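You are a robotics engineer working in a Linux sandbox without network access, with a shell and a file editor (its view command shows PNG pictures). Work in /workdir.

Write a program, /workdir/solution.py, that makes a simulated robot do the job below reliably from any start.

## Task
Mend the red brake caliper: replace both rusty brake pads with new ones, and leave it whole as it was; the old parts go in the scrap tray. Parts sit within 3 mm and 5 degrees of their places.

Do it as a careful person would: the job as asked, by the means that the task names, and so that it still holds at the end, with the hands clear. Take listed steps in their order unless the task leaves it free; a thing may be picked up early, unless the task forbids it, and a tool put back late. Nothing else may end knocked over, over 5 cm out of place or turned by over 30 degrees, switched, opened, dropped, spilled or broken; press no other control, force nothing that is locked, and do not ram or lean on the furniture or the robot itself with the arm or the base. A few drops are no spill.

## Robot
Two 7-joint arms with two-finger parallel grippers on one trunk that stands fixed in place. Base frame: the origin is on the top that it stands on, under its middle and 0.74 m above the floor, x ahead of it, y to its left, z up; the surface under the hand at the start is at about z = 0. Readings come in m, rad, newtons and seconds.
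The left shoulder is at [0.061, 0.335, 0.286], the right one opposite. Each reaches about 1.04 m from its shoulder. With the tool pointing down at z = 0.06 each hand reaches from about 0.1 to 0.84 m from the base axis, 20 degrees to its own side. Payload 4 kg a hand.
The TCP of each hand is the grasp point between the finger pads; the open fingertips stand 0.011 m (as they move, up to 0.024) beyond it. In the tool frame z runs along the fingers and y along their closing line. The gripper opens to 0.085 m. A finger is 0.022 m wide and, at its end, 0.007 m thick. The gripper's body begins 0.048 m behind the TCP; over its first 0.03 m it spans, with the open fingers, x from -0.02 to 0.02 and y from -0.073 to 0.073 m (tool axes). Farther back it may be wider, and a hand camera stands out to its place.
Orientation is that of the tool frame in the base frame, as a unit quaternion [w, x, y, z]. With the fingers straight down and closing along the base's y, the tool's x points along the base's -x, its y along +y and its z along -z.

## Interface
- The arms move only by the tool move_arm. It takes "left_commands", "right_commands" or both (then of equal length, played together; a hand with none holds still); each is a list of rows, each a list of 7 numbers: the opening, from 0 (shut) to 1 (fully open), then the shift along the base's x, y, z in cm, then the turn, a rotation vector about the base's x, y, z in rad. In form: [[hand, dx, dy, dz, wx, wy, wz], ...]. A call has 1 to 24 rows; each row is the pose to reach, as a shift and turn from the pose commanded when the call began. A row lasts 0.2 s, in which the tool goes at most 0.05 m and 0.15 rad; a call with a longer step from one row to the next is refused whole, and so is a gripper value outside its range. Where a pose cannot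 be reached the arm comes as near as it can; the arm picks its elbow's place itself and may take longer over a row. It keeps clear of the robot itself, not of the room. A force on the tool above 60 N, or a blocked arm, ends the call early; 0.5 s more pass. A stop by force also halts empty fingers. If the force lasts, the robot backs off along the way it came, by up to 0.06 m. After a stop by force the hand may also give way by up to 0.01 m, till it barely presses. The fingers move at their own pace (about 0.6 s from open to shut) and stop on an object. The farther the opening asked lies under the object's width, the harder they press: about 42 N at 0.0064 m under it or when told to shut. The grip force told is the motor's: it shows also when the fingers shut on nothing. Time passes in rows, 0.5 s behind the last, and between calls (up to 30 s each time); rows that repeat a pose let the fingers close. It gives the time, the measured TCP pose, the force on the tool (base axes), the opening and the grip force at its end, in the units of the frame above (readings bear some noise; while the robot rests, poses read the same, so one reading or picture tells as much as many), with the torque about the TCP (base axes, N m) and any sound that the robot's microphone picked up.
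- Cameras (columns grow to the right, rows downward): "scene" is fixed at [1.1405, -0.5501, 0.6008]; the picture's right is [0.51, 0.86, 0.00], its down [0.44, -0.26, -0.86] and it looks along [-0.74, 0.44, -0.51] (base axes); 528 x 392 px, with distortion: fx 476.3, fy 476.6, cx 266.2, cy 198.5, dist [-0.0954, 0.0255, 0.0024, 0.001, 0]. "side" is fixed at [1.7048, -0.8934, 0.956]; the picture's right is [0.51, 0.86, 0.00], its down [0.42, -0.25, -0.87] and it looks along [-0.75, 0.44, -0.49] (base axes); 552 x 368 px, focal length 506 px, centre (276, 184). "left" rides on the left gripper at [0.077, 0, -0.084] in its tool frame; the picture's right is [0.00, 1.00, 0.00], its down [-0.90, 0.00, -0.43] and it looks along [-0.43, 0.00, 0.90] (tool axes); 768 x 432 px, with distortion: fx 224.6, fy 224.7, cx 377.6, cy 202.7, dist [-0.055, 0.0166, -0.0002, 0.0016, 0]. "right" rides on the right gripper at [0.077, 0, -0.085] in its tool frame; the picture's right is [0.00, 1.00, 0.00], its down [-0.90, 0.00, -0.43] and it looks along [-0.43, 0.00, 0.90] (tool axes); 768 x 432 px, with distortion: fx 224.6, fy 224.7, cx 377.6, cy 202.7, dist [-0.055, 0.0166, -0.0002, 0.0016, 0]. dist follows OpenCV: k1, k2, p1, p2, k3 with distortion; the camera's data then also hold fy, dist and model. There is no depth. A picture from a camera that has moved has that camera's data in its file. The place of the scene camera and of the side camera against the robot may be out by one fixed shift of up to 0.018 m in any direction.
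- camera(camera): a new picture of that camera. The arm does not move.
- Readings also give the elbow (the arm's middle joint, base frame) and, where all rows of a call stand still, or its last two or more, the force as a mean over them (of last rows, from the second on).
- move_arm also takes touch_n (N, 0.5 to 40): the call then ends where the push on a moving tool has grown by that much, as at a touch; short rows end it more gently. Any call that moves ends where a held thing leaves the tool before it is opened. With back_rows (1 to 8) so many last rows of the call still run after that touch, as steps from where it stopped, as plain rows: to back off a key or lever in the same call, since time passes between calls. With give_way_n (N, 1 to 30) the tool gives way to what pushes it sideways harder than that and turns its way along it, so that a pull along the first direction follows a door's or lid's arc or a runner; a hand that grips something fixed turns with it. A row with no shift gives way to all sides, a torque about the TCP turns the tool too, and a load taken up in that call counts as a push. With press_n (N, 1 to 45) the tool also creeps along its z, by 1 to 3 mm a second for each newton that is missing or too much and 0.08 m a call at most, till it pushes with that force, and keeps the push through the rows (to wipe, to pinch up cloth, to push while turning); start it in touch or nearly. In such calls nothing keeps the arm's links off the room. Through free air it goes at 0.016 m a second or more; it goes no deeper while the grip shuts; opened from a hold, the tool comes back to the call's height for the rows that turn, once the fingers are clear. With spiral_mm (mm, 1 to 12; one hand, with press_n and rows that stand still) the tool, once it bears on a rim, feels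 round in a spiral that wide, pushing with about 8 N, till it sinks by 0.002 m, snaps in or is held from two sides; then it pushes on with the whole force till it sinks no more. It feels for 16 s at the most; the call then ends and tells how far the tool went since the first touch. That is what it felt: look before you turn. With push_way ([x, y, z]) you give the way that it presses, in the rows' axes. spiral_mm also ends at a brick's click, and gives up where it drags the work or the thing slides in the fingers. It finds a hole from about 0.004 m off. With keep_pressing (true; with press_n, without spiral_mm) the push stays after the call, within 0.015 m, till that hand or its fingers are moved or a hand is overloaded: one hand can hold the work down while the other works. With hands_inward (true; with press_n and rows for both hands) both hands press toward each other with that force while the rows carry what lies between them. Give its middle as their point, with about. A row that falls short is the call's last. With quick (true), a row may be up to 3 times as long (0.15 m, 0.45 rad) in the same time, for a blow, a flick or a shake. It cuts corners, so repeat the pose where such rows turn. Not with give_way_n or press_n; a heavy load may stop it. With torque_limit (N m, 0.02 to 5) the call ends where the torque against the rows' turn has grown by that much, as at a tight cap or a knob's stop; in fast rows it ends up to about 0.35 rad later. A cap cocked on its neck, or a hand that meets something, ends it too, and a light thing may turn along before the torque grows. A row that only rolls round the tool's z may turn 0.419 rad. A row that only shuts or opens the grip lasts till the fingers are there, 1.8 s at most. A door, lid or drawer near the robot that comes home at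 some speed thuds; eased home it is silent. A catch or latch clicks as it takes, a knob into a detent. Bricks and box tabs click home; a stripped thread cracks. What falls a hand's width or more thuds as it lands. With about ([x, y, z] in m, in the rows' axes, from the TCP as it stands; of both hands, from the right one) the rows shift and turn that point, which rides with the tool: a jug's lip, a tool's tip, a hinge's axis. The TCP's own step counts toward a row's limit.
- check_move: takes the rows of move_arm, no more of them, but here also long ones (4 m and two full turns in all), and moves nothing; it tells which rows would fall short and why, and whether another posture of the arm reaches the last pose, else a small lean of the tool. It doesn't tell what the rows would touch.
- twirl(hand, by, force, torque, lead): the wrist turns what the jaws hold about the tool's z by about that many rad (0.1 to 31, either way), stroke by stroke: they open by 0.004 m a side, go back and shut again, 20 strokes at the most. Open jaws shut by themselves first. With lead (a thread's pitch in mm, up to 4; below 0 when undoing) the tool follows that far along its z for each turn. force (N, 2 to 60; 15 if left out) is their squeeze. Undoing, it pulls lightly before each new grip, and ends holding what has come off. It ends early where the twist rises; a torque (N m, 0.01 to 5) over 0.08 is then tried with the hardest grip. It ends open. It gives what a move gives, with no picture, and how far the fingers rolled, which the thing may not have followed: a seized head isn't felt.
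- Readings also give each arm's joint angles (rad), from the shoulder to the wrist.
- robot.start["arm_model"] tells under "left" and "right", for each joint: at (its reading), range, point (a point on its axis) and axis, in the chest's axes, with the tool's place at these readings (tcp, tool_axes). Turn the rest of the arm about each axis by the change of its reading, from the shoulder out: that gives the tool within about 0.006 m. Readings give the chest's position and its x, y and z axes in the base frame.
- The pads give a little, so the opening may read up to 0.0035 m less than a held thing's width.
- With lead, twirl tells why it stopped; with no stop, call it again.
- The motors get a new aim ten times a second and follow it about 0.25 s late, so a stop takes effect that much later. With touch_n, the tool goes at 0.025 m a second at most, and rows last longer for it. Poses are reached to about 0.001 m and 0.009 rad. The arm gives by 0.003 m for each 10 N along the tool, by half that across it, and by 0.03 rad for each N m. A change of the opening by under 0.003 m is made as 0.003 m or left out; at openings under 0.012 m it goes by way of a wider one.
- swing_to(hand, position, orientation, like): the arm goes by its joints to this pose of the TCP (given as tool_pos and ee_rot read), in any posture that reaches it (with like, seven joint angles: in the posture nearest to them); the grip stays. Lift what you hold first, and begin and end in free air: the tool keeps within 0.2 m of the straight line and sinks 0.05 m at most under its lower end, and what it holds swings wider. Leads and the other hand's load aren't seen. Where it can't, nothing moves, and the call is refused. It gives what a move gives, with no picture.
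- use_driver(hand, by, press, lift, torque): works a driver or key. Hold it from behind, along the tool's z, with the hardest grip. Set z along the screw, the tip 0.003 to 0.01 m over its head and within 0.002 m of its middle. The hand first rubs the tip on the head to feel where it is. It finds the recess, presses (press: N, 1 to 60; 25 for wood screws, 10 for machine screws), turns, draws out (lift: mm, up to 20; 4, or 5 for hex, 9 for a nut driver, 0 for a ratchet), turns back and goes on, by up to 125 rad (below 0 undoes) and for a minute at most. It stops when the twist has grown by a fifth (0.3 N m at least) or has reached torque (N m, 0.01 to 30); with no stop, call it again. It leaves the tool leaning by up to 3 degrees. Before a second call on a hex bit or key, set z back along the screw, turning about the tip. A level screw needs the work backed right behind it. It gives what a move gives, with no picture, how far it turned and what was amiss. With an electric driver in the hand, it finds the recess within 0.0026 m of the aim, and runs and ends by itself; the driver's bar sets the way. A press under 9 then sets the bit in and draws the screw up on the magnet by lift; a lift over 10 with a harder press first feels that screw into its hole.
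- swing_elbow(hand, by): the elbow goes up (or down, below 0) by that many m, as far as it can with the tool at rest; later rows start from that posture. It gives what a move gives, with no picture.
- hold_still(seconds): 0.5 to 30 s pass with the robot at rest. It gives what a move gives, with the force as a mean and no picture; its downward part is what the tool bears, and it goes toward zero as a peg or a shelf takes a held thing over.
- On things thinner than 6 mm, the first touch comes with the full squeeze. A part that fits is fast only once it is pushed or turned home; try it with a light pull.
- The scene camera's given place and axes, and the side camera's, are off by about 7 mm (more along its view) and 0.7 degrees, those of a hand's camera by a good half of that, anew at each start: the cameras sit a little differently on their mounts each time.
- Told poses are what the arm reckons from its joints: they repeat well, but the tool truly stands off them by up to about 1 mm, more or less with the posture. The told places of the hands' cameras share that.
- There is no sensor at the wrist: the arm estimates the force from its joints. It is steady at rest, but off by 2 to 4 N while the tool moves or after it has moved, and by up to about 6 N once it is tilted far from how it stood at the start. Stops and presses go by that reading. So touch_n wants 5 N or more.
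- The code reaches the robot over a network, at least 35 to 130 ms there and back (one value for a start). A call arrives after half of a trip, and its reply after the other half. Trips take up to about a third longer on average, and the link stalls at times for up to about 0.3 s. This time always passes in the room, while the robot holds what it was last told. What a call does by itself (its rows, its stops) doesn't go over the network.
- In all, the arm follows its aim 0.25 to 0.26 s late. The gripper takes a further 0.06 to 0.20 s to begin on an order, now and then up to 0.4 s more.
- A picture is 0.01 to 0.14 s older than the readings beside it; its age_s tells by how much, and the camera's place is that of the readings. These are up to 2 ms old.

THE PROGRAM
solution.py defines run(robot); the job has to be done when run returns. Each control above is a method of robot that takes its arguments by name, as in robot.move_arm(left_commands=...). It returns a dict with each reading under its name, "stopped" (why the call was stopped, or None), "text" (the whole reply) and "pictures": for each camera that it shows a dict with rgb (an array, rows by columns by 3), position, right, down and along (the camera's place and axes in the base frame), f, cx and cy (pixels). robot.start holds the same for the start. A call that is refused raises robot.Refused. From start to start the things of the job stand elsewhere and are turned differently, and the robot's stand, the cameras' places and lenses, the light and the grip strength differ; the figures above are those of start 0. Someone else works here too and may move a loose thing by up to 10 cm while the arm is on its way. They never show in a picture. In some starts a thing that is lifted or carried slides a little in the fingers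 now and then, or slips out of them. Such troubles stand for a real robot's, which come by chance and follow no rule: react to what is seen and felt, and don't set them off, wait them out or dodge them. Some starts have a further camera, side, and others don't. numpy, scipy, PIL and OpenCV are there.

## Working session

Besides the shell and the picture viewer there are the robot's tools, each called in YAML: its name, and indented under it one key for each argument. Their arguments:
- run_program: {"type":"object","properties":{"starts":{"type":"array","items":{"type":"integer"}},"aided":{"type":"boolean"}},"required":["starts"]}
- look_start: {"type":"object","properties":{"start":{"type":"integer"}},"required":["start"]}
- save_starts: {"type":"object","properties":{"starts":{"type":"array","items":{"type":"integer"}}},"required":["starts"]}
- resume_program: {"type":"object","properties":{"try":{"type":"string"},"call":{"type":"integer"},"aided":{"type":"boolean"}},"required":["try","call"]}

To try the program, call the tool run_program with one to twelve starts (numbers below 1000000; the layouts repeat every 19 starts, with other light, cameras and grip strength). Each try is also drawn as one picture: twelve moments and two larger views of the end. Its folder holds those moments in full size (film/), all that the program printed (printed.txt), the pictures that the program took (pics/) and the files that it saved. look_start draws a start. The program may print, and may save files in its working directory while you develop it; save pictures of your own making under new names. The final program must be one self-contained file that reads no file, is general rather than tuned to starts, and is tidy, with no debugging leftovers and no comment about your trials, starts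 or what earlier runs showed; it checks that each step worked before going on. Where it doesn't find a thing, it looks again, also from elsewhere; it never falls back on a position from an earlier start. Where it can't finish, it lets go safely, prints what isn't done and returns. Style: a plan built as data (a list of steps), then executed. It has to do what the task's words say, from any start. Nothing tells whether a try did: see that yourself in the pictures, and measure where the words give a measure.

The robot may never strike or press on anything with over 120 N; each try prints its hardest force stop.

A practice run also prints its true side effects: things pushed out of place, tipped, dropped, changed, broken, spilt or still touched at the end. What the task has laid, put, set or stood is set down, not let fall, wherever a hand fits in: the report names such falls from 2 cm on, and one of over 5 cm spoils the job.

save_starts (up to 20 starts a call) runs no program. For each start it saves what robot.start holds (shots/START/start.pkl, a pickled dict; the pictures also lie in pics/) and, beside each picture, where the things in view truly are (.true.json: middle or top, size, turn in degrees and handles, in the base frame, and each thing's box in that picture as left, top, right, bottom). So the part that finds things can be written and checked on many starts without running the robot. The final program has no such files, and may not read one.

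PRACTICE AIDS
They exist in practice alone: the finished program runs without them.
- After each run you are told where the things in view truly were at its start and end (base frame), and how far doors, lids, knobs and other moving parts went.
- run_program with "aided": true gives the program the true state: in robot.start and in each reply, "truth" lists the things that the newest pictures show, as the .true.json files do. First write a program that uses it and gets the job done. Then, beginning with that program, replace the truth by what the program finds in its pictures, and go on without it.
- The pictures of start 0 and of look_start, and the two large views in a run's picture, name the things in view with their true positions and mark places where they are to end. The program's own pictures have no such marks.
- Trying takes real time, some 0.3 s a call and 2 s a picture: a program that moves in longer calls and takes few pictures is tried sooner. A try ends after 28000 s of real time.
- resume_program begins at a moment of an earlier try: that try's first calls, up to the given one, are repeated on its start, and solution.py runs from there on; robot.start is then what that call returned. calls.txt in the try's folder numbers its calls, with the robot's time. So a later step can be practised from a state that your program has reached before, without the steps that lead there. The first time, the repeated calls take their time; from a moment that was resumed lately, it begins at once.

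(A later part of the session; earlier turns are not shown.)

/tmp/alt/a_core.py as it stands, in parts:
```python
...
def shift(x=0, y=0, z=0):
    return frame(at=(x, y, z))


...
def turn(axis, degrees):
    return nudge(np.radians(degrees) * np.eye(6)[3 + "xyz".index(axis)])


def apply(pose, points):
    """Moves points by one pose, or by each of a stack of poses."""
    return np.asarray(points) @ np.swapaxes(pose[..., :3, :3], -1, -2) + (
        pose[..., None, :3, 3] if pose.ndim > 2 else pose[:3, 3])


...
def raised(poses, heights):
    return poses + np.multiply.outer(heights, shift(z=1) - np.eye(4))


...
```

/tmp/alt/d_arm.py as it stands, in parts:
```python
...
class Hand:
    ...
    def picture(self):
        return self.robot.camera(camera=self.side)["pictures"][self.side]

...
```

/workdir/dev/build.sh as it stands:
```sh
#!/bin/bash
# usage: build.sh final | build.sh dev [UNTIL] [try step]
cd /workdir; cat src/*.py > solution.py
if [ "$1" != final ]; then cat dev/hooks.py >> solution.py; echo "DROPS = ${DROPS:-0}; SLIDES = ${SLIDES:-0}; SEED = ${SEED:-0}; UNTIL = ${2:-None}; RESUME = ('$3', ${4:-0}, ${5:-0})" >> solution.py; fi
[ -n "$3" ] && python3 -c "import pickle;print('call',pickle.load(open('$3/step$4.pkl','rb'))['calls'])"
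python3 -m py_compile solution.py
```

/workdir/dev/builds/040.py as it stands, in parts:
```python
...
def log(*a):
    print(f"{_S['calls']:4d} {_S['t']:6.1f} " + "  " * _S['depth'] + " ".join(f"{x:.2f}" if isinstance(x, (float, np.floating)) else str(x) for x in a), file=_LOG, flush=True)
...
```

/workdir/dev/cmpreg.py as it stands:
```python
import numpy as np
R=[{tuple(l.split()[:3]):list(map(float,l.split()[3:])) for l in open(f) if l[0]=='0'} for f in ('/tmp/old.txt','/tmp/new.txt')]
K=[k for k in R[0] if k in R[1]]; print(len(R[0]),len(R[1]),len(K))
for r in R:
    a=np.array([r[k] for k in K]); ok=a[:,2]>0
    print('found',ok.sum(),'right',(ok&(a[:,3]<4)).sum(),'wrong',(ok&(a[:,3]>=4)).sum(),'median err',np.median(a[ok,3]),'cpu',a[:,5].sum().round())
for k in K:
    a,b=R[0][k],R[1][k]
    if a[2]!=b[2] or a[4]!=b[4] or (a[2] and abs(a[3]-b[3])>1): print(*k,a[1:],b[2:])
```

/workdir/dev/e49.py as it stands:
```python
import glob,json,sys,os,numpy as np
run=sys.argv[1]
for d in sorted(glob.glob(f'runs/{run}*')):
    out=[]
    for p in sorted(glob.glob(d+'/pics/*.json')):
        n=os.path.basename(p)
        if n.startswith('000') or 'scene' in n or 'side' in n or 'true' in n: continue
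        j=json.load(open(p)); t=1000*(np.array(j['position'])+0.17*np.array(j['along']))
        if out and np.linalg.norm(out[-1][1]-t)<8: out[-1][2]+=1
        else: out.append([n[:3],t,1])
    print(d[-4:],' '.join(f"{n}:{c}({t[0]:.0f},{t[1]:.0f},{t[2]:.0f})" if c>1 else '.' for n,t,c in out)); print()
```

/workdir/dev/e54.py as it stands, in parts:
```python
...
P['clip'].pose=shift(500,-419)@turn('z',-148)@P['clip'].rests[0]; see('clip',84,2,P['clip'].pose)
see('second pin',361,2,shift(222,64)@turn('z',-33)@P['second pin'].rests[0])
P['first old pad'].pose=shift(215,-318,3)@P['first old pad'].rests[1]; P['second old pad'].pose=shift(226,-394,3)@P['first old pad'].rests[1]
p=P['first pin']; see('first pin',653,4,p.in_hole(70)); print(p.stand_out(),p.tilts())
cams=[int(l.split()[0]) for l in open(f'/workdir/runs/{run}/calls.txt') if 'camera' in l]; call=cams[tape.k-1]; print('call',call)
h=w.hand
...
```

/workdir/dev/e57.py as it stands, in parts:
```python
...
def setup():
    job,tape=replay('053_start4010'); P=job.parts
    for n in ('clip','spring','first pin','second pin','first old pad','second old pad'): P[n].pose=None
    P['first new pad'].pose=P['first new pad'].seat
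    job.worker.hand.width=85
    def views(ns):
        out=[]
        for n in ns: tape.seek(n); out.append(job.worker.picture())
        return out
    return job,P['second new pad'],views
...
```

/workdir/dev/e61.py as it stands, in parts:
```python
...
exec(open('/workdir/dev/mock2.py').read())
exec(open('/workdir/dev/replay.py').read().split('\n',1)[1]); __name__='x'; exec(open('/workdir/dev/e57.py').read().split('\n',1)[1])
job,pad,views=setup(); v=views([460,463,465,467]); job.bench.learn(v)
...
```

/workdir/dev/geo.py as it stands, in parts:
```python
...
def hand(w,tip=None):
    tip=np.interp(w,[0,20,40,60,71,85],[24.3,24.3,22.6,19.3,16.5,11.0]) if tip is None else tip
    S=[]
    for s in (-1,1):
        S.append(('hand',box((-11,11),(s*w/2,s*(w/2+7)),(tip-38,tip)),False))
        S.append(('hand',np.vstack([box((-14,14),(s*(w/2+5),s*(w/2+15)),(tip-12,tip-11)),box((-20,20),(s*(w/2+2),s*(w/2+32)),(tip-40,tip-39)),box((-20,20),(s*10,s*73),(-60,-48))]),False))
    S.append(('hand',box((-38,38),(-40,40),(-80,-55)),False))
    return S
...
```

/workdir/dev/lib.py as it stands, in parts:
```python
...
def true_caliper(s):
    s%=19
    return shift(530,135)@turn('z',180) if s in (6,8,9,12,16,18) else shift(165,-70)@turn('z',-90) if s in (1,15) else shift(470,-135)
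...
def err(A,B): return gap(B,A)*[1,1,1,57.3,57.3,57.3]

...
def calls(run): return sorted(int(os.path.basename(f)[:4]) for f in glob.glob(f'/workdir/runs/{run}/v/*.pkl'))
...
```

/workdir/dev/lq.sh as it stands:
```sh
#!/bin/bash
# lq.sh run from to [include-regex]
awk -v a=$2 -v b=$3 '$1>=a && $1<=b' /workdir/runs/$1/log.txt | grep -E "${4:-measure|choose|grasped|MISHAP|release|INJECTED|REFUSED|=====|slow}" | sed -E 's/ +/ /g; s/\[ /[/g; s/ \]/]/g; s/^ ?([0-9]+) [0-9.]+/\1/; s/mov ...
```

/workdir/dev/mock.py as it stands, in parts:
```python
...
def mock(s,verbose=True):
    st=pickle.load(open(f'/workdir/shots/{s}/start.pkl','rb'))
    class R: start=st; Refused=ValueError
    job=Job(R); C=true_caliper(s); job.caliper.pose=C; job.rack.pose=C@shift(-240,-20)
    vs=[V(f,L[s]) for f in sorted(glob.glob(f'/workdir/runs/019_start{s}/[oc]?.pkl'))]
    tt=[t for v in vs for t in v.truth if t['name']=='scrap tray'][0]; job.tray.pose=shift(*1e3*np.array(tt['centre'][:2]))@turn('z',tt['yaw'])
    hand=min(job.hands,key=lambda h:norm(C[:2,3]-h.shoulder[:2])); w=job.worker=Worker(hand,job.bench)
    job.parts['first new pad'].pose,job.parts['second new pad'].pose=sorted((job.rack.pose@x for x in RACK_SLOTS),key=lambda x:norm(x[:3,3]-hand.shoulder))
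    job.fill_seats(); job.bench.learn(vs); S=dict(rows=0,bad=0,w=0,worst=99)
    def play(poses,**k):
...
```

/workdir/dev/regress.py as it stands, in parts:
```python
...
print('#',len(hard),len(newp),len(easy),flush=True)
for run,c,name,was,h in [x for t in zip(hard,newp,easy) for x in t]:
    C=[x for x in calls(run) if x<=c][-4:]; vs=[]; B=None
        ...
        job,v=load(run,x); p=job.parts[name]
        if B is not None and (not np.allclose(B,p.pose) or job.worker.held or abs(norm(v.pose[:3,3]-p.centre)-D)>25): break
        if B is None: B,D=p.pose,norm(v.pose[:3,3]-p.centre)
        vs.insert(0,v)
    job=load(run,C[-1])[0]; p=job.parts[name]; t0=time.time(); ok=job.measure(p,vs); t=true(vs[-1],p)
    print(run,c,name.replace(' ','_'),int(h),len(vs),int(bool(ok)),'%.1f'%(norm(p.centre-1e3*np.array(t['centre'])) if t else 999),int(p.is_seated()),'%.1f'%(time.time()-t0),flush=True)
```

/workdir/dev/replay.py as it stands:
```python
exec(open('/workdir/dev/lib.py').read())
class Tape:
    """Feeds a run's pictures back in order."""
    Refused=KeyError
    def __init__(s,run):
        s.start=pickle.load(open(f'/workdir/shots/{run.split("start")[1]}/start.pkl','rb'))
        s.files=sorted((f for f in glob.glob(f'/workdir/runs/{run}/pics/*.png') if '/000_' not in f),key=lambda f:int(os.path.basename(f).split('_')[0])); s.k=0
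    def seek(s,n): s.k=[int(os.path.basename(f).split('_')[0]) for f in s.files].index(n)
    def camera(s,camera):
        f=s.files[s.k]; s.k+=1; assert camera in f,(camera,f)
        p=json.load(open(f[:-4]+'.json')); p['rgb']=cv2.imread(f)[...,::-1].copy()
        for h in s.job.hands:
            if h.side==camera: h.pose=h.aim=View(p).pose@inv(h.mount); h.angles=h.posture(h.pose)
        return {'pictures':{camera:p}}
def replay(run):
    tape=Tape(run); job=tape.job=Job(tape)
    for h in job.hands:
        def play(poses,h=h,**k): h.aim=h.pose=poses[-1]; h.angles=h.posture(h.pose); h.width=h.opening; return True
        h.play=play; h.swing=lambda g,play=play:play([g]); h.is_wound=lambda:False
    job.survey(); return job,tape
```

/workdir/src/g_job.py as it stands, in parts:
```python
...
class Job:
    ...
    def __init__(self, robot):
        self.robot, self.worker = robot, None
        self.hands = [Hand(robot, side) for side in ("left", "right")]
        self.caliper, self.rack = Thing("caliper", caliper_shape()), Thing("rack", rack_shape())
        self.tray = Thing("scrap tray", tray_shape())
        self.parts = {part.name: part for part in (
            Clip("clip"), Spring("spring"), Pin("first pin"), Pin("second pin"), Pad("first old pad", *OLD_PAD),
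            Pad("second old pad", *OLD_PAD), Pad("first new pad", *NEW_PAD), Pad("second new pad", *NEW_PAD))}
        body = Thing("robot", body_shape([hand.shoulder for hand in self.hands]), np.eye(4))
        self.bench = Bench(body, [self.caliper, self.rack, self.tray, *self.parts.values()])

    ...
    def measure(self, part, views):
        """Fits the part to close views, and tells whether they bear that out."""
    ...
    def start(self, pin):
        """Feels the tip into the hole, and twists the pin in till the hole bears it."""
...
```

```bash
cd /workdir && cat > dev/e62.py <<'EOF'
exec(open('/workdir/dev/replay.py').read())
S=Sight; log=[]
def Sight(m,p): log.append(round(float(m),2)); return S(m,p)
runs=[os.path.basename(d) for d in sorted(glob.glob('/workdir/runs/04[56]_*')+glob.glob('/workdir/runs/05[23]_*'))]
for run in runs[::-1][int(sys.argv[1])::2]:
    s=int(run.split('start')[1])
    if not os.path.exists(f'/workdir/shots/{s}/start.pkl'): continue
    log.clear()
    try: job,tape=replay(run)
    except Exception as e: print(run,'FAIL',repr(e)[:80],log,flush=True); continue
    C=true_caliper(s); T=apply(C,np.array([(-272,-20,36),(-208,-20,36)]))
    print(s,s%19,'tray',log[:3],'rack',log[3:],'pad err',[round(float(norm(T-job.parts[n].centre,axis=1).min()),1) for n in ('first new pad','second new pad')],'yaw',round(err(job.rack.pose,C)[5],1),flush=True)
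EOF
export OMP_NUM_THREADS=1 OPENBLAS_NUM_THREADS=1
(timeout 540 python3 dev/e62.py 0 > /tmp/a.txt 2>&1 &); timeout 540 python3 dev/e62.py 1 > /tmp/b.txt 2>&1; sleep 15; cat /tmp/a.txt /tmp/b.txt
```

```text
4013 4 tray [0.27, 0.0, 0.0] rack [0.14, -0.0, 0.0] pad err [1.9, 1.8] yaw -0.2
4011 2 tray [0.37, 0.01, 0.02] rack [0.16, 0.0, -0.0] pad err [3.0, 3.0] yaw 0.0
4009 0 tray [0.24, 0.01, 0.01] rack [0.11, -0.0, 0.0] pad err [2.5, 2.5] yaw -0.0
4007 17 tray [0.41, 0.0, 0.03] rack [0.21, -0.0, -0.0] pad err [3.3, 3.2] yaw 0.3
4004 14 tray [0.37, 0.02, 0.0] rack [0.23, 0.0, 0.01] pad err [2.9, 2.9] yaw 0.1
4002 12 tray [0.21, 0.0, 0.0] rack [0.17, 0.0, -0.0] pad err [1.2, 1.2] yaw 0.1
4005 15 tray [0.37, 0.0, 0.0] rack [0.0, 0.18, -0.0] pad err [2.8, 2.9] yaw 0.1
2034 1 tray [0.31, 0.01, 0.0] rack [0.15, 0.0, 0.0] pad err [2.1, 2.0] yaw -0.1
2029 15 tray [0.37, 0.01, 0.05] rack [0.19, 0.0, 0.0] pad err [2.4, 2.4] yaw -0.0
2017 3 tray [0.39, 0.01, 0.0] rack [0.16, 0.0, 0.0] pad err [1.5, 1.4] yaw 0.0
2015 1 tray [0.39, 0.02, 0.15] rack [0.0, 0.16, 0.0] pad err [2.0, 2.1] yaw 0.3
2013 18 tray [0.31, 0.01, 0.0] rack [0.19, 0.0, 0.01] pad err [3.4, 4.0] yaw -0.6
2011 16 tray [0.23, 0.0, 0.07] rack [0.18, 0.0, 0.0] pad err [2.0, 2.2] yaw -0.3
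2009 14 tray [0.42, 0.01, 0.0] rack [0.18, 0.0, -0.0] pad err [3.8, 3.6] yaw 0.3
2007 12 tray [0.29, 0.0, 0.04] rack [0.19, 0.0, -0.0] pad err [2.3, 2.4] yaw 0.2
2005 10 tray [0.37, 0.01, 0.0] rack [0.16, 0.0, -0.0] pad err [2.8, 2.8] yaw 0.0
2003 8 tray [0.29, 0.0, 0.04] rack [0.14, -0.0, 0.0] pad err [0.8, 0.7] yaw -0.2
2001 6 tray [0.31, 0.0, 0.03] rack [0.18, 0.0, 0.0] pad err [1.8, 1.8] yaw 0.1
4012 3 tray [0.32, 0.0, 0.02] rack [0.16, 0.0, 0.0] pad err [2.5, 2.5] yaw -0.1
4010 1 tray [0.43, 0.02, 0.0] rack [0.0, 0.2, 0.0] pad err [1.5, 1.7] yaw -0.4
4008 18 tray [0.3, 0.0, 0.08] rack [0.18, 0.01, 0.0] pad err [1.8, 1.8] yaw 0.1
4006 16 tray [0.35, 0.0, 0.11] rack [0.18, -0.0, 0.01] pad err [1.6, 1.6] yaw -0.1
4003 13 tray [0.36, 0.0, -0.0] rack [0.16, -0.0, 0.0] pad err [2.9, 2.9] yaw -0.2
4001 11 tray [0.34, 0.0, 0.03] rack [0.16, 0.0, -0.0] pad err [2.3, 2.2] yaw 0.2
4000 10 tray [0.31, 0.0, 0.0] rack [0.14, -0.0, -0.0] pad err [0.8, 0.9] yaw -0.3
2018 4 tray [0.32, 0.01, 0.0] rack [0.14, 0.0, 0.0] pad err [1.5, 1.5] yaw -0.5
2016 2 tray [0.26, 0.0, 0.0] rack [0.14, 0.0, 0.0] pad err [2.3, 2.1] yaw -0.4
2014 0 tray [0.37, 0.01, 0.01] rack [0.18, 0.0, -0.0] pad err [1.6, 1.5] yaw 0.1
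2012 17 tray [0.4, 0.05, 0.0] rack [0.27, 0.0, -0.0] pad err [2.4, 2.1] yaw -0.2
2010 15 tray [0.33, 0.0, 0.07] rack [0.15, 0.0, 0.0] pad err [1.8, 1.8] yaw -0.2
2008 13 tray [0.36, 0.0, 0.0] rack [0.19, -0.01, -0.0] pad err [2.3, 2.2] yaw 0.3
2006 11 tray [0.33, 0.01, 0.0] rack [0.17, 0.0, 0.0] pad err [1.6, 1.5] yaw 0.1
2004 9 tray [0.25, 0.01, 0.0] rack [0.18, 0.0, 0.01] pad err [2.7, 3.0] yaw 0.4
2002 7 tray [0.2, 0.0, 0.0] rack [0.12, 0.0, -0.0] pad err [3.1, 3.0] yaw -0.3
2000 5 tray [0.35, 0.01, 0.0] rack [0.19, -0.0, -0.0] pad err [2.4, 2.4] yaw 0.2
```

```bash
cd /workdir && sed -n 11p dev/e54.py; grep -n "RESUME\|UNTIL" dev/hooks.py | cut -c1-220; cat > dev/e63.py <<'EOF'
exec(open('/workdir/dev/replay.py').read())
run='053_start4010'; job,tape=replay(run); w=job.worker; P=job.parts; w.hand.width=85
def see(name,first,count,guess):
    tape.seek(first); P[name].pose=guess; vs=[w.picture() for _ in range(count)]; print(name,job.measure(P[name],vs),P[name].centre)
P['clip'].pose=shift(611,-568)@turn('z',118)@P['clip'].rests[0]
see('first pin',178,2,shift(240,100)@turn('z',-77)@P['first pin'].rests[0])
see('second pin',285,2,shift(161,-540)@turn('z',-62)@P['first pin'].rests[0])
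see('spring',314,2,shift(379,-301)@turn('z',-135)@P['spring'].rests[0])
P['first old pad'].pose=shift(222,-318,3)@P['first old pad'].rests[1]; P['second old pad'].pose=shift(225,-391,3)@P['first old pad'].rests[1]
p=P['second new pad']; slot=p.pose; see('first new pad',435,2,P['first new pad'].seat)
tape.seek(460); w.picture(); p.pose=raised(slot,14)
cams=[int(l.split()[0]) for l in open(f'/workdir/runs/{run}/calls.txt') if 'camera' in l]; call=cams[tape.k-1]; print('call',call)
h=w.hand
exec(open('/workdir/dev/e54.py').read().split('\n')[10])
os.makedirs('/workdir/dev/r4010',exist_ok=True); pickle.dump(d,open('/workdir/dev/r4010/step7.pkl','wb')); pickle.dump(tape.start,open('/workdir/dev/r4010/start.pkl','wb'))
EOF
python3 dev/e63.py && dev/build.sh dev 8 dev/r4010 7
sed -i 's/if B is not None and (not np.allclose/if p.pose is None or B is not None and (not np.allclose/; s/for x in t\]:/for x in t][int(os.environ.get("FROM",0)):]:/; s/^    job=load(run,C\[-1\])\[0\]; p=/    if not vs: continue\n&/' dev/regress.py
export OMP_NUM_THREADS=1 OPENBLAS_NUM_THREADS=1 FROM=164
(SRC=/tmp/src052 nice -n 19 timeout 900 python3 dev/regress.py >> /tmp/old.txt 2>&1 &); (nice -n 19 timeout 900 python3 dev/regress.py >> /tmp/new.txt 2>&1 &)
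```

```text
h=w.hand
152:    if RESUME[0]:
153:        d = pickle.load(open(f"/workdir/{RESUME[0]}/step{RESUME[1]}.pkl", 'rb')); start = pickle.load(open(f"/workdir/{RESUME[0]}/start.pkl", 'rb'))
154:        if len(RESUME) > 2 and RESUME[2]: d = pickle.load(open(f"/workdir/{RESUME[0]}/v/{RESUME[2]:04d}.pkl", 'rb'))['state']
155:        _S['calls'] = d['calls']; Job.survey = lambda job: restore(job, d); done = PLAN[:RESUME[1]]
159:    if UNTIL is not None: PLAN = PLAN[:UNTIL]
first pin True [240.17  99.26   4.43]
second pin True [ 160.61 -540.38    4.23]
spring True [ 378.84 -301.37   11.37]
first new pad True [164.56 -88.71  72.5 ]
call 410Traceback (most recent call last):
  File "/workdir/dev/e63.py", line 15, in <module>
    os.makedirs('/workdir/dev/r4010',exist_ok=True); pickle.dump(d,open('/workdir/dev/r4010/step7.pkl','wb')); pickle.dump(tape.start,open('/workdir/dev/r4010/start.pkl','wb'))
                                                                 ^
NameError: name 'd' is not defined. Did you mean: 'id'?
```

```bash
cd /workdir && sed -i "s/split('\\\\n')\[10\]/split('\\\\n')[11]/" dev/e63.py && python3 dev/e63.py | tail -1 && dev/build.sh dev 8 dev/r4010 7; tail -1 solution.py
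```

```text
call 410
call 410
DROPS = 0; SLIDES = 0; SEED = 0; UNTIL = 8; RESUME = ('dev/r4010', 7, 0)
```

resume_program:
  try: "053_start4010"
  call: 410
  aided: true

```text
start 4010: the program ran to its end; ended at 1120 s after 95 calls; force stops 0; side effects: none; picture: runs/056_start4010/film.png
truly, at the start (base frame, m): new brake pad middle [0.145, 0.202, 0.036], turned -90.0 degrees; new brake pad middle [0.145, 0.138, 0.036], turned -90.0 degrees; cross spring middle [0.165, -0.07, 0.095], turned -90.0 degrees; pad pin middle [0.138, -0.072, 0.096], turned 178.0 degrees; pad pin middle [0.192, -0.072, 0.096], turned 178.0 degrees; pin clip middle [0.165, -0.029, 0.106], turned -90.0 degrees; rusty brake pad middle [0.165, -0.048, 0.072], turned -90.0 degrees; rusty brake pad middle [0.165, -0.092, 0.072], turned 90.0 degrees; scrap top [0.224, -0.352, 0.004], turned -105.0 degrees; leaflet middle [0.43, 0.022, 0.133], turned -89.0 degrees; scrap tray middle [0.224, -0.352, 0.015], turned -105.0 degrees
truly, at the end (base frame, m): new brake pad middle [0.166, -0.051, 0.072], turned -90.0 degrees; new brake pad middle [0.164, -0.089, 0.072], turned 90.0 degrees; cross spring middle [0.379, -0.301, 0.012], turned -135.0 degrees; pad pin middle [0.24, 0.1, 0.004], turned -167.0 degrees; pad pin middle [0.161, -0.54, 0.004], turned -152.0 degrees; pin clip middle [0.611, -0.568, 0.003], turned 118.0 degrees; rusty brake pad middle [0.225, -0.391, 0.008], turned 76.0 degrees; rusty brake pad middle [0.222, -0.318, 0.008], turned 168.0 degrees; scrap top [0.224, -0.352, 0.004], turned -105.0 degrees; leaflet middle [0.43, 0.022, 0.133], turned -89.0 degrees
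Both pads are replaced and the caliper is whole again.
```

```bash
cd /workdir; W=120 dev/lq.sh 056_start4010 400 520 | head -24; python3 dev/cmpreg.py; tail -n 1 /tmp/old.txt /tmp/new.txt | cut -c1-120
```

```text
410 ===== fit the new pad cpu 0.93 pics 0
415 measure new pad True [143 227 25] ypr [-89 -90 0.] err [-0.4 -0.6 -0.9] ty -87 tilt 90
      4 415 choose: none
415 choose grip [19 0. 31] [-9.1 -0. 4.2] w 76 cost 2.22 goal [496 -488 0.] tool z [-2.1 3.7 -9.1]
424 grasped new pad [143 225 36] w 75
433 release new pad [480 -459 7.1] ypr [127 -89 172] [-0.1 0.2 -3.3]
440 measure new pad True [480 -460 7.4] ypr [-59 -90 0.] err [0.4 -0.3 -0.6] ty -61 tilt 90
440 choose: none
440 choose grip [19 0. 38] [-7.1 0. -7.1] w 76 cost 1.56 goal [92 -581 0.] tool z [-6.8 -1.8 -7.1]
452 grasped new pad [476 -454 18] w 75
464 release new pad [99 -579 36] ypr [15 -0.3 0.1] [-0.1 -1.4 -2.4]
471 measure new pad True [97 -581 32] ypr [15 0. 0.] err [0.1 -0.5 0.4] ty 15 tilt 0
471 choose grip [7.5 -1.5 56] [0. 0.9 -10] w 15 cost 0.45 goal [164 -44 40] tool z [0.9 -0. -10]
480 grasped new pad [97 -582 56] w 14
497 release new pad [164 -51 73] ypr [-90 0.1 -0.4] seat [-0.7 0.1 1.] [0.3 0. -2.7]
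503 measure new pad True [164 -51 72] ypr [-90 0. 0.] seat [0. 0. 0.] err [-1.4 -0.7 0.5] ty -90 tilt 0
406 396 396
found 386 right 367 wrong 19 median err 1.0 cpu 1340.0
found 388 right 368 wrong 20 median err 0.95 cpu 1425.0
042_start1003 332 first_old_pad [2.0, 1.0, 6.3, 0.0, 0.6] [1.0, 1.0, 0.0, 0.9]
044_start310 787 first_pin [4.0, 1.0, 1.7, 1.0, 2.1] [1.0, 2.3, 0.0, 2.1]
050_start3003 919 second_pin [4.0, 1.0, 264.3, 0.0, 10.8] [1.0, 261.7, 0.0, 13.1]
050_start3003 1039 second_pin [4.0, 1.0, 271.1, 0.0, 9.6] [1.0, 263.1, 0.0, 13.1]
044_start310 409 second_old_pad [4.0, 0.0, 78.5, 0.0, 19.6] [1.0, 11.2, 0.0, 26.1]
044_start311 798 first_pin [4.0, 1.0, 3.4, 0.0, 16.4] [1.0, 7.8, 0.0, 3.8]
050_start3003 1059 second_pin [4.0, 1.0, 265.4, 0.0, 11.2] [1.0, 260.5, 0.0, 14.5]
050_start3003 1079 second_pin [4.0, 1.0, 258.1, 0.0, 11.1] [1.0, 268.0, 0.0, 14.2]
044_start307 396 first_old_pad [4.0, 0.0, 5.8, 0.0, 8.2] [1.0, 0.1, 0.0, 15.6]
050_start3003 892 second_pin [2.0, 1.0, 243.1, 0.0, 5.0] [1.0, 262.6, 0.0, 6.1]
050_start3003 1089 second_pin [4.0, 1.0, 265.2, 0.0, 14.2] [1.0, 273.5, 0.0, 12.8]
==> /tmp/old.txt <==
050_start3079 191 clip 1 1 0 515.9 0 1.6

==> /tmp/new.txt <==
042_start1005 451 spring 0 2 1 0.7 0 0.9
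```

```bash
cd /workdir && python3 dev/lint.py; dev/build.sh final && cp solution.py dev/builds/solution_057.py && wc -l solution.py; grep -cE "open\(|pickle|truth|DROPS" solution.py; awk 'length>120' solution.py | wc -l; diff dev/builds/solution_052.py solution.py | grep '^>' | cut -c1-140; pgrep -fa regress
```

```text
unused def run
1876 solution.py
0
0
> # The colours of a pad's back and lining, and its thickness.
> OLD_PAD, NEW_PAD = ("rust", "dark", 8), ("blue", "grey", 15)
> 
> 
> def pad_shape(colour, lining, thickness):
>               Solid(lining, box((5, thickness), both(35.5), (1, 43)))]
>             *(Solid("steel", box((s * 21, s * 43), both(42), (17, 17.6)), crisp=False) for s in SIDES)]
>     "grey": ((-0.17, 0.25, -0.7), (0.16, 0.18, 0.95)),
>         Shiny faces do not count where they mirror the bench, and what is sunk into the bench counts against a pose.
>         sunk = seen @ self.view.pose[2, :3] + self.view.pose[2, 3] < -6
>         area, lost = np.maximum(facing, 0) * [visible, sunk] * self.area * self.view.focal.prod() / depth ** 3
>         return np.stack([(area * self.gain[self.colours, row, column] - lost * UNEXPLAINED).sum(1),
>         free = self.clearance(apply(poses, part.hull), self.others(part, self.body), hilly=False).min(1) > -0.1
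>     def __init__(self, name, colour, lining, thickness):
>         rests = np.eye(4), turn("y", 90), turn("y", -90)
>         super().__init__(name, pad_shape(colour, lining, thickness), grips, rests)
>             Clip("clip"), Spring("spring"), Pin("first pin"), Pin("second pin"), Pad("first old pad", *OLD_PAD),
>             Pad("second old pad", *OLD_PAD), Pad("first new pad", *NEW_PAD), Pad("second new pad", *NEW_PAD))}
>         pads = [solid.moved(slot) for slot in RACK_SLOTS for solid in pad_shape(*NEW_PAD)]
>                 free, landing = part.pose, self.bench.landing(part, raised(part.toppled()[0][0], 25), 50)
>                 if landing is not None:
>                     search(part, views, others, [landing], np.eye(3), 8 * FLAT, is_bare)
>                 sights += [self.judge(part, views, [start]) for start in (free, part.pose)]
```

run_program:
  starts: [4014,4015,4016,4017,4018,4019,4020,4021,4022,4023,4024,4025]

```text
start 4014: the program ran to its end; ended at 1404 s after 701 calls; force stops 0; side effects: none; picture: runs/057_start4014/film.png
truly, at the start (base frame, m): new brake pad middle [0.198, -0.155, 0.036], turned 0.0 degrees; new brake pad middle [0.262, -0.155, 0.036], turned 0.0 degrees; cross spring middle [0.47, -0.135, 0.095], turned 0.0 degrees; pad pin middle [0.472, -0.162, 0.096], turned -92.0 degrees; pad pin middle [0.472, -0.108, 0.096], turned -92.0 degrees; pin clip middle [0.429, -0.135, 0.106], turned 0.0 degrees; rusty brake pad middle [0.448, -0.135, 0.072], turned 0.0 degrees; rusty brake pad middle [0.492, -0.135, 0.072], turned 180.0 degrees; scrap top [0.727, -0.183, 0.004], turned 33.0 degrees; leaflet middle [0.47, 0.13, 0.133], turned -8.0 degrees; scrap tray middle [0.727, -0.183, 0.015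], turned 33.0 degrees
truly, at the end (base frame, m): new brake pad middle [0.489, -0.135, 0.072], turned -180.0 degrees; new brake pad middle [0.451, -0.136, 0.072], turned 0.0 degrees; cross spring middle [0.47, -0.135, 0.095], turned 2.0 degrees; pad pin middle [0.472, -0.162, 0.096], turned 90.0 degrees; pad pin middle [0.472, -0.108, 0.096], turned -86.0 degrees; pin clip middle [0.429, -0.135, 0.106], turned 0.0 degrees; rusty brake pad middle [0.768, -0.171, 0.011], turned -147.0 degrees; rusty brake pad middle [0.714, -0.191, 0.008], turned 152.0 degrees; scrap top [0.727, -0.183, 0.004], turned 33.0 degrees; leaflet middle [0.47, 0.13, 0.133], turned -8.0 degrees
Both pads are replaced and the caliper is whole again.

start 4015: the program ran to its end; ended at 1696 s after 830 calls; force stops 0; side effects: none; picture: runs/057_start4015/film.png
truly, at the start (base frame, m): new brake pad middle [0.802, 0.155, 0.036], turned 180.0 degrees; new brake pad middle [0.738, 0.155, 0.036], turned 180.0 degrees; cross spring middle [0.53, 0.135, 0.095], turned 180.0 degrees; pad pin middle [0.528, 0.162, 0.096], turned 88.0 degrees; pad pin middle [0.528, 0.108, 0.096], turned 88.0 degrees; pin clip middle [0.571, 0.135, 0.106], turned 180.0 degrees; rusty brake pad middle [0.552, 0.135, 0.072], turned 180.0 degrees; rusty brake pad middle [0.508, 0.135, 0.072], turned 0.0 degrees; scrap top [0.256, 0.244, 0.004], turned -162.0 degrees; leaflet middle [0.57, -0.138, 0.133], turned -169.0 degrees; scrap tray middle [0.256, 0.244, 0.015], turned -162.0 degrees
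truly, at the end (base frame, m): new brake pad middle [0.549, 0.135, 0.072], turned -180.0 degrees; new brake pad middle [0.511, 0.135, 0.072], turned 0.0 degrees; cross spring middle [0.53, 0.136, 0.095], turned -179.0 degrees; pad pin middle [0.528, 0.162, 0.096], turned -90.0 degrees; pad pin middle [0.528, 0.108, 0.096], turned -89.0 degrees; pin clip middle [0.571, 0.135, 0.106], turned -180.0 degrees; rusty brake pad middle [0.297, 0.244, 0.008], turned -168.0 degrees; rusty brake pad middle [0.225, 0.236, 0.008], turned 109.0 degrees; scrap top [0.255, 0.244, 0.004], turned -162.0 degrees; scrap tray middle [0.255, 0.244, 0.015], turned -162.0 degrees; leaflet middle [0.57, -0.138, 0.133], turned -169.0 degrees
Both pads are replaced and the caliper is whole again.

start 4016: the program ran to its end; ended at 1449 s after 790 calls; force stops 0; side effects: none; picture: runs/057_start4016/film.png
truly, at the start (base frame, m): new brake pad middle [0.198, -0.155, 0.036], turned 0.0 degrees; new brake pad middle [0.262, -0.155, 0.036], turned 0.0 degrees; cross spring middle [0.47, -0.135, 0.095], turned 0.0 degrees; pad pin middle [0.472, -0.162, 0.096], turned -92.0 degrees; pad pin middle [0.472, -0.108, 0.096], turned -92.0 degrees; pin clip middle [0.429, -0.135, 0.106], turned 0.0 degrees; rusty brake pad middle [0.448, -0.135, 0.072], turned 0.0 degrees; rusty brake pad middle [0.492, -0.135, 0.072], turned 180.0 degrees; scrap top [0.785, -0.157, 0.004], turned -2.0 degrees; leaflet middle [0.521, 0.155, 0.133], turned 6.0 degrees
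truly, at the end (base frame, m): new brake pad middle [0.489, -0.136, 0.072], turned 180.0 degrees; new brake pad middle [0.451, -0.135, 0.072], turned 0.0 degrees; cross spring middle [0.47, -0.135, 0.095], turned 1.0 degrees; pad pin middle [0.472, -0.162, 0.096], turned -89.0 degrees; pad pin middle [0.471, -0.108, 0.096], turned 89.0 degrees; pin clip middle [0.429, -0.135, 0.106], turned 0.0 degrees; rusty brake pad middle [0.822, -0.175, 0.009], turned 178.0 degrees; rusty brake pad middle [0.755, -0.151, 0.008], turned 77.0 degrees; scrap top [0.785, -0.157, 0.004], turned -2.0 degrees; leaflet middle [0.521, 0.155, 0.133], turned 6.0 degrees
Both pads are replaced and the caliper is whole again.

start 4017: the program ran to its end; ended at 1550 s after 798 calls; force stops 0; side effects: none; picture: runs/057_start4017/film.png
truly, at the start (base frame, m): new brake pad middle [0.802, 0.155, 0.036], turned 180.0 degrees; new brake pad middle [0.738, 0.155, 0.036], turned 180.0 degrees; cross spring middle [0.53, 0.135, 0.095], turned 180.0 degrees; pad pin middle [0.528, 0.162, 0.096], turned 88.0 degrees; pad pin middle [0.528, 0.108, 0.096], turned 88.0 degrees; pin clip middle [0.571, 0.135, 0.106], turned 180.0 degrees; rusty brake pad middle [0.552, 0.135, 0.072], turned 180.0 degrees; rusty brake pad middle [0.508, 0.135, 0.072], turned 0.0 degrees; scrap top [0.292, 0.253, 0.004], turned -170.0 degrees; leaflet middle [0.605, -0.166, 0.133], turned -166.0 degrees; scrap tray middle [0.292, 0.253, 0.015], turned -170.0 degrees
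truly, at the end (base frame, m): new brake pad middle [0.549, 0.135, 0.072], turned 180.0 degrees; new brake pad middle [0.511, 0.135, 0.072], turned 0.0 degrees; cross spring middle [0.53, 0.135, 0.095], turned -180.0 degrees; pad pin middle [0.528, 0.162, 0.096], turned 93.0 degrees; pad pin middle [0.528, 0.108, 0.096], turned -90.0 degrees; pin clip middle [0.571, 0.135, 0.106], turned 180.0 degrees; rusty brake pad middle [0.246, 0.232, 0.008], turned -144.0 degrees; rusty brake pad middle [0.315, 0.257, 0.008], turned -164.0 degrees; scrap top [0.292, 0.253, 0.004], turned -170.0 degrees; scrap tray middle [0.292, 0.253, 0.015], turned -170.0 degrees; leaflet middle [0.605, -0.166, 0.133], turned -166.0 degrees
Both pads are replaced and the caliper is whole again.

start 4018: the program ran to its end; ended at 2518 s after 990 calls; force stops 0; side effects: bc clip on the floor; picture: runs/057_start4018/film.png
truly, at the start (base frame, m): new brake pad middle [0.802, 0.155, 0.036], turned 180.0 degrees; new brake pad middle [0.738, 0.155, 0.036], turned 180.0 degrees; cross spring middle [0.53, 0.135, 0.095], turned 180.0 degrees; pad pin middle [0.528, 0.162, 0.096], turned 88.0 degrees; pad pin middle [0.528, 0.108, 0.096], turned 88.0 degrees; pin clip middle [0.571, 0.135, 0.106], turned 180.0 degrees; rusty brake pad middle [0.552, 0.135, 0.072], turned 180.0 degrees; rusty brake pad middle [0.508, 0.135, 0.072], turned 0.0 degrees; scrap top [0.227, 0.252, 0.004], turned 170.0 degrees; leaflet middle [0.63, -0.085, 0.133], turned -164.0 degrees; scrap tray middle [0.227, 0.252, 0.015], turned 170.0 degrees
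truly, at the end (base frame, m): new brake pad middle [0.549, 0.134, 0.072], turned 180.0 degrees; new brake pad middle [0.511, 0.136, 0.072], turned 0.0 degrees; cross spring middle [0.53, 0.135, 0.095], turned 180.0 degrees; pad pin middle [0.528, 0.162, 0.096], turned -90.0 degrees; pad pin middle [0.528, 0.108, 0.096], turned 93.0 degrees; pin clip middle [0.083, -0.007, -0.737], turned 46.0 degrees; rusty brake pad middle [0.295, 0.178, 0.008], turned 35.0 degrees; rusty brake pad middle [0.233, 0.222, 0.008], turned -153.0 degrees; scrap top [0.267, 0.205, 0.004], turned 155.0 degrees; scrap tray middle [0.267, 0.205, 0.015], turned 155.0 degrees; leaflet middle [0.63, -0.085, 0.133], turned -164.0 degrees
Stopped, because the clip was not found. Not done: snap the clip on.

start 4019: the program ran to its end; ended at 1293 s after 659 calls; force stops 0; side effects: none; picture: runs/057_start4019/film.png
truly, at the start (base frame, m): new brake pad middle [0.198, -0.155, 0.036], turned 0.0 degrees; new brake pad middle [0.262, -0.155, 0.036], turned 0.0 degrees; cross spring middle [0.47, -0.135, 0.095], turned 0.0 degrees; pad pin middle [0.472, -0.162, 0.096], turned -92.0 degrees; pad pin middle [0.472, -0.108, 0.096], turned -92.0 degrees; pin clip middle [0.429, -0.135, 0.106], turned 0.0 degrees; rusty brake pad middle [0.448, -0.135, 0.072], turned 0.0 degrees; rusty brake pad middle [0.492, -0.135, 0.072], turned 180.0 degrees; scrap top [0.751, -0.118, 0.004], turned -13.0 degrees; leaflet middle [0.423, 0.123, 0.133], turned -5.0 degrees; scrap tray middle [0.751, -0.118, 0.015], turned -13.0 degrees
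truly, at the end (base frame, m): new brake pad middle [0.489, -0.136, 0.072], turned 180.0 degrees; new brake pad middle [0.451, -0.135, 0.072], turned 0.0 degrees; cross spring middle [0.47, -0.136, 0.095], turned -1.0 degrees; pad pin middle [0.471, -0.162, 0.096], turned 90.0 degrees; pad pin middle [0.472, -0.108, 0.096], turned -89.0 degrees; pin clip middle [0.429, -0.135, 0.106], turned 0.0 degrees; rusty brake pad middle [0.793, -0.142, 0.008], turned 165.0 degrees; rusty brake pad middle [0.725, -0.104, 0.008], turned -10.0 degrees; scrap top [0.751, -0.118, 0.004], turned -13.0 degrees; leaflet middle [0.423, 0.123, 0.133], turned -5.0 degrees
Both pads are replaced and the caliper is whole again.

start 4020: the program ran to its end; ended at 1525 s after 802 calls; force stops 0; side effects: none; picture: runs/057_start4020/film.png
truly, at the start (base frame, m): new brake pad middle [0.198, -0.155, 0.036], turned 0.0 degrees; new brake pad middle [0.262, -0.155, 0.036], turned 0.0 degrees; cross spring middle [0.47, -0.135, 0.095], turned 0.0 degrees; pad pin middle [0.472, -0.162, 0.096], turned -92.0 degrees; pad pin middle [0.472, -0.108, 0.096], turned -92.0 degrees; pin clip middle [0.429, -0.135, 0.106], turned 0.0 degrees; rusty brake pad middle [0.448, -0.135, 0.072], turned 0.0 degrees; rusty brake pad middle [0.492, -0.135, 0.072], turned 180.0 degrees; scrap top [0.748, -0.127, 0.004], turned -6.0 degrees; leaflet middle [0.352, 0.15, 0.133], turned 12.0 degrees; scrap tray middle [0.748, -0.127, 0.015], turned -6.0 degrees
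truly, at the end (base frame, m): new brake pad middle [0.489, -0.135, 0.072], turned -180.0 degrees; new brake pad middle [0.451, -0.136, 0.072], turned 0.0 degrees; cross spring middle [0.47, -0.135, 0.095], turned 0.0 degrees; pad pin middle [0.472, -0.162, 0.096], turned -87.0 degrees; pad pin middle [0.472, -0.108, 0.096], turned -89.0 degrees; pin clip middle [0.429, -0.135, 0.106], turned 0.0 degrees; rusty brake pad middle [0.712, -0.132, 0.008], turned -15.0 degrees; rusty brake pad middle [0.783, -0.11, 0.008], turned 84.0 degrees; scrap top [0.748, -0.127, 0.004], turned -6.0 degrees; leaflet middle [0.352, 0.15, 0.133], turned 12.0 degrees
Both pads are replaced and the caliper is whole again.

start 4021: the program ran to its end; ended at 1611 s after 869 calls; force stops 0; side effects: none; picture: runs/057_start4021/film.png
truly, at the start (base frame, m): new brake pad middle [0.802, 0.155, 0.036], turned 180.0 degrees; new brake pad middle [0.738, 0.155, 0.036], turned 180.0 degrees; cross spring middle [0.53, 0.135, 0.095], turned 180.0 degrees; pad pin middle [0.528, 0.162, 0.096], turned 88.0 degrees; pad pin middle [0.528, 0.108, 0.096], turned 88.0 degrees; pin clip middle [0.571, 0.135, 0.106], turned 180.0 degrees; rusty brake pad middle [0.552, 0.135, 0.072], turned 180.0 degrees; rusty brake pad middle [0.508, 0.135, 0.072], turned 0.0 degrees; scrap top [0.258, 0.23, 0.004], turned -176.0 degrees; leaflet middle [0.556, -0.139, 0.133], turned 177.0 degrees; scrap tray middle [0.258, 0.23, 0.015], turned -176.0 degrees
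truly, at the end (base frame, m): new brake pad middle [0.549, 0.136, 0.072], turned 180.0 degrees; new brake pad middle [0.511, 0.134, 0.072], turned 0.0 degrees; cross spring middle [0.53, 0.134, 0.095], turned -180.0 degrees; pad pin middle [0.528, 0.162, 0.096], turned -92.0 degrees; pad pin middle [0.528, 0.108, 0.096], turned -89.0 degrees; pin clip middle [0.571, 0.135, 0.106], turned -180.0 degrees; rusty brake pad middle [0.212, 0.216, 0.008], turned -178.0 degrees; rusty brake pad middle [0.287, 0.237, 0.008], turned 5.0 degrees; scrap top [0.258, 0.23, 0.004], turned -176.0 degrees; scrap tray middle [0.258, 0.23, 0.015], turned -176.0 degrees; leaflet middle [0.556, -0.139, 0.133], turned 177.0 degrees
Both pads are replaced and the caliper is whole again.

start 4022: the program ran to its end; ended at 1136 s after 580 calls; force stops 0; side effects: none; picture: runs/057_start4022/film.png
truly, at the start (base frame, m): new brake pad middle [0.198, -0.155, 0.036], turned 0.0 degrees; new brake pad middle [0.262, -0.155, 0.036], turned 0.0 degrees; cross spring middle [0.47, -0.135, 0.095], turned 0.0 degrees; pad pin middle [0.472, -0.162, 0.096], turned -92.0 degrees; pad pin middle [0.472, -0.108, 0.096], turned -92.0 degrees; pin clip middle [0.429, -0.135, 0.106], turned 0.0 degrees; rusty brake pad middle [0.448, -0.135, 0.072], turned 0.0 degrees; rusty brake pad middle [0.492, -0.135, 0.072], turned 180.0 degrees; scrap top [0.738, -0.131, 0.004], turned -14.0 degrees; leaflet middle [0.474, 0.101, 0.133], turned 1.0 degrees; scrap tray middle [0.738, -0.131, 0.015], turned -14.0 degrees
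truly, at the end (base frame, m): new brake pad middle [0.489, -0.136, 0.072], turned 180.0 degrees; new brake pad middle [0.452, -0.135, 0.072], turned -1.0 degrees; cross spring middle [0.47, -0.135, 0.095], turned 0.0 degrees; pad pin middle [0.471, -0.162, 0.096], turned 90.0 degrees; pad pin middle [0.471, -0.108, 0.096], turned 90.0 degrees; pin clip middle [0.429, -0.135, 0.106], turned 0.0 degrees; rusty brake pad middle [0.779, -0.13, 0.011], turned 167.0 degrees; rusty brake pad middle [0.715, -0.126, 0.008], turned -127.0 degrees; scrap top [0.738, -0.131, 0.004], turned -14.0 degrees; leaflet middle [0.474, 0.101, 0.133], turned 1.0 degrees
Both pads are replaced and the caliper is whole again.

start 4023: the program ran to its end; ended at 1194 s after 607 calls; force stops 0; side effects: none; picture: runs/057_start4023/film.png
truly, at the start (base frame, m): new brake pad middle [0.198, -0.155, 0.036], turned 0.0 degrees; new brake pad middle [0.262, -0.155, 0.036], turned 0.0 degrees; cross spring middle [0.47, -0.135, 0.095], turned 0.0 degrees; pad pin middle [0.472, -0.162, 0.096], turned -92.0 degrees; pad pin middle [0.472, -0.108, 0.096], turned -92.0 degrees; pin clip middle [0.429, -0.135, 0.106], turned 0.0 degrees; rusty brake pad middle [0.448, -0.135, 0.072], turned 0.0 degrees; rusty brake pad middle [0.492, -0.135, 0.072], turned 180.0 degrees; scrap top [0.678, -0.208, 0.004], turned -26.0 degrees; leaflet middle [0.399, 0.131, 0.133], turned -1.0 degrees
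truly, at the end (base frame, m): new brake pad middle [0.489, -0.134, 0.072], turned 180.0 degrees; new brake pad middle [0.451, -0.135, 0.072], turned 0.0 degrees; cross spring middle [0.47, -0.135, 0.095], turned -1.0 degrees; pad pin middle [0.472, -0.162, 0.096], turned -88.0 degrees; pad pin middle [0.472, -0.108, 0.096], turned -90.0 degrees; pin clip middle [0.429, -0.135, 0.106], turned 0.0 degrees; rusty brake pad middle [0.646, -0.203, 0.012], turned -23.0 degrees; rusty brake pad middle [0.709, -0.215, 0.008], turned 73.0 degrees; scrap top [0.678, -0.208, 0.004], turned -26.0 degrees; leaflet middle [0.399, 0.131, 0.133], turned -1.0 degrees; scrap tray middle [0.678, -0.208, 0.015], turned -26.0 degrees
Both pads are replaced and the caliper is whole again.

start 4024: the program ran to its end; ended at 1383 s after 704 calls; force stops 0; side effects: none; picture: runs/057_start4024/film.png
truly, at the start (base frame, m): new brake pad middle [0.145, 0.202, 0.036], turned -90.0 degrees; new brake pad middle [0.145, 0.138, 0.036], turned -90.0 degrees; cross spring middle [0.165, -0.07, 0.095], turned -90.0 degrees; pad pin middle [0.138, -0.072, 0.096], turned 178.0 degrees; pad pin middle [0.192, -0.072, 0.096], turned 178.0 degrees; pin clip middle [0.165, -0.029, 0.106], turned -90.0 degrees; rusty brake pad middle [0.165, -0.048, 0.072], turned -90.0 degrees; rusty brake pad middle [0.165, -0.092, 0.072], turned 90.0 degrees; scrap top [0.22, -0.335, 0.004], turned -69.0 degrees; leaflet middle [0.418, 0.055, 0.133], turned -69.0 degrees; scrap tray middle [0.22, -0.335, 0.015], turned -69.0 degrees
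truly, at the end (base frame, m): new brake pad middle [0.166, -0.051, 0.072], turned -90.0 degrees; new brake pad middle [0.165, -0.089, 0.072], turned 90.0 degrees; cross spring middle [0.165, -0.07, 0.095], turned -90.0 degrees; pad pin middle [0.138, -0.072, 0.096], turned -2.0 degrees; pad pin middle [0.192, -0.072, 0.096], turned -179.0 degrees; pin clip middle [0.165, -0.029, 0.106], turned -90.0 degrees; rusty brake pad middle [0.192, -0.298, 0.008], turned -20.0 degrees; rusty brake pad middle [0.237, -0.36, 0.008], turned -148.0 degrees; scrap top [0.22, -0.335, 0.004], turned -69.0 degrees; leaflet middle [0.418, 0.055, 0.133], turned -69.0 degrees
Both pads are replaced and the caliper is whole again.

start 4025: the program ran to its end; ended at 1346 s after 695 calls; force stops 0; side effects: none; picture: runs/057_start4025/film.png
truly, at the start (base frame, m): new brake pad middle [0.802, 0.155, 0.036], turned 180.0 degrees; new brake pad middle [0.738, 0.155, 0.036], turned 180.0 degrees; cross spring middle [0.53, 0.135, 0.095], turned 180.0 degrees; pad pin middle [0.528, 0.162, 0.096], turned 88.0 degrees; pad pin middle [0.528, 0.108, 0.096], turned 88.0 degrees; pin clip middle [0.571, 0.135, 0.106], turned 180.0 degrees; rusty brake pad middle [0.552, 0.135, 0.072], turned 180.0 degrees; rusty brake pad middle [0.508, 0.135, 0.072], turned 0.0 degrees; scrap top [0.308, 0.218, 0.004], turned -164.0 degrees; leaflet middle [0.453, -0.174, 0.133], turned -168.0 degrees; scrap tray middle [0.308, 0.218, 0.015], turned -164.0 degrees
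truly, at the end (base frame, m): new brake pad middle [0.549, 0.135, 0.072], turned -180.0 degrees; new brake pad middle [0.511, 0.134, 0.072], turned 0.0 degrees; cross spring middle [0.53, 0.135, 0.095], turned 180.0 degrees; pad pin middle [0.528, 0.162, 0.096], turned -90.0 degrees; pad pin middle [0.528, 0.108, 0.096], turned -90.0 degrees; pin clip middle [0.571, 0.135, 0.106], turned -180.0 degrees; rusty brake pad middle [0.265, 0.193, 0.008], turned 25.0 degrees; rusty brake pad middle [0.336, 0.229, 0.008], turned 28.0 degrees; scrap top [0.308, 0.218, 0.004], turned -164.0 degrees; scrap tray middle [0.308, 0.218, 0.015], turned -164.0 degrees; leaflet middle [0.453, -0.174, 0.133], turned -168.0 degrees
Both pads are replaced and the caliper is whole again.
```

```bash
cd /workdir; cmp solution.py dev/builds/solution_057.py && echo same; python3 dev/e49.py 057 2>&1 | grep -v '^$' > /tmp/l.txt; grep "^4018" /tmp/l.txt | cut -c1-2200; echo; awk '{n=0; for(i=2;i<=NF;i++) if ($i ~ /:4\(/) n++; print $1, "4-sided looks after the survey:", n-1}' /tmp/l.txt
```

```text
same
4018 . . . 025:4(531,134,65) 036:2(571,135,106) 069:2(701,260,12) 076:2(528,161,96) . . . . 101:4(323,279,34) . . . 103:4(288,275,36) 105:4(311,262,31) 106:2(493,162,95) 140:2(380,120,7) 144:2(528,107,96) 194:8(494,108,94) 280:4(400,261,6) 289:2(530,135,95) 314:2(300,80,11) 318:2(509,135,72) . . . . 352:2(551,135,72) . . 380:2(258,235,30) 388:2(739,156,36) . 417:2(511,135,72) 422:2(804,155,37) . 447:2(541,280,32) . 475:2(549,135,73) 481:2(300,80,11) . 508:2(529,135,96) 513:2(381,122,4) . . 555:2(480,163,95) 578:2(529,162,96) 583:2(399,258,4) . . 643:2(480,108,96) 664:2(528,107,96) 669:2(700,262,3) . . . . . 774:4(368,238,19) . . . 792:4(252,258,-1) 805:4(296,270,22) . . . 826:4(287,275,34) 843:4(309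,262,25) . . . . 867:4(289,269,27) . 882:4(291,265,14) . . . 901:4(291,265,15) 913:4(302,259,16) . . . . . . 943:4(301,266,25) 955:4(277,273,21) . . . . 980:7(297,267,27)

4014 4-sided looks after the survey: 3
4015 4-sided looks after the survey: 10
4016 4-sided looks after the survey: 3
4017 4-sided looks after the survey: 5
4018 4-sided looks after the survey: 15
4019 4-sided looks after the survey: 1
4020 4-sided looks after the survey: 4
4021 4-sided looks after the survey: 4
4022 4-sided looks after the survey: 0
4023 4-sided looks after the survey: 0
4024 4-sided looks after the survey: 2
4025 4-sided looks after the survey: 2
```

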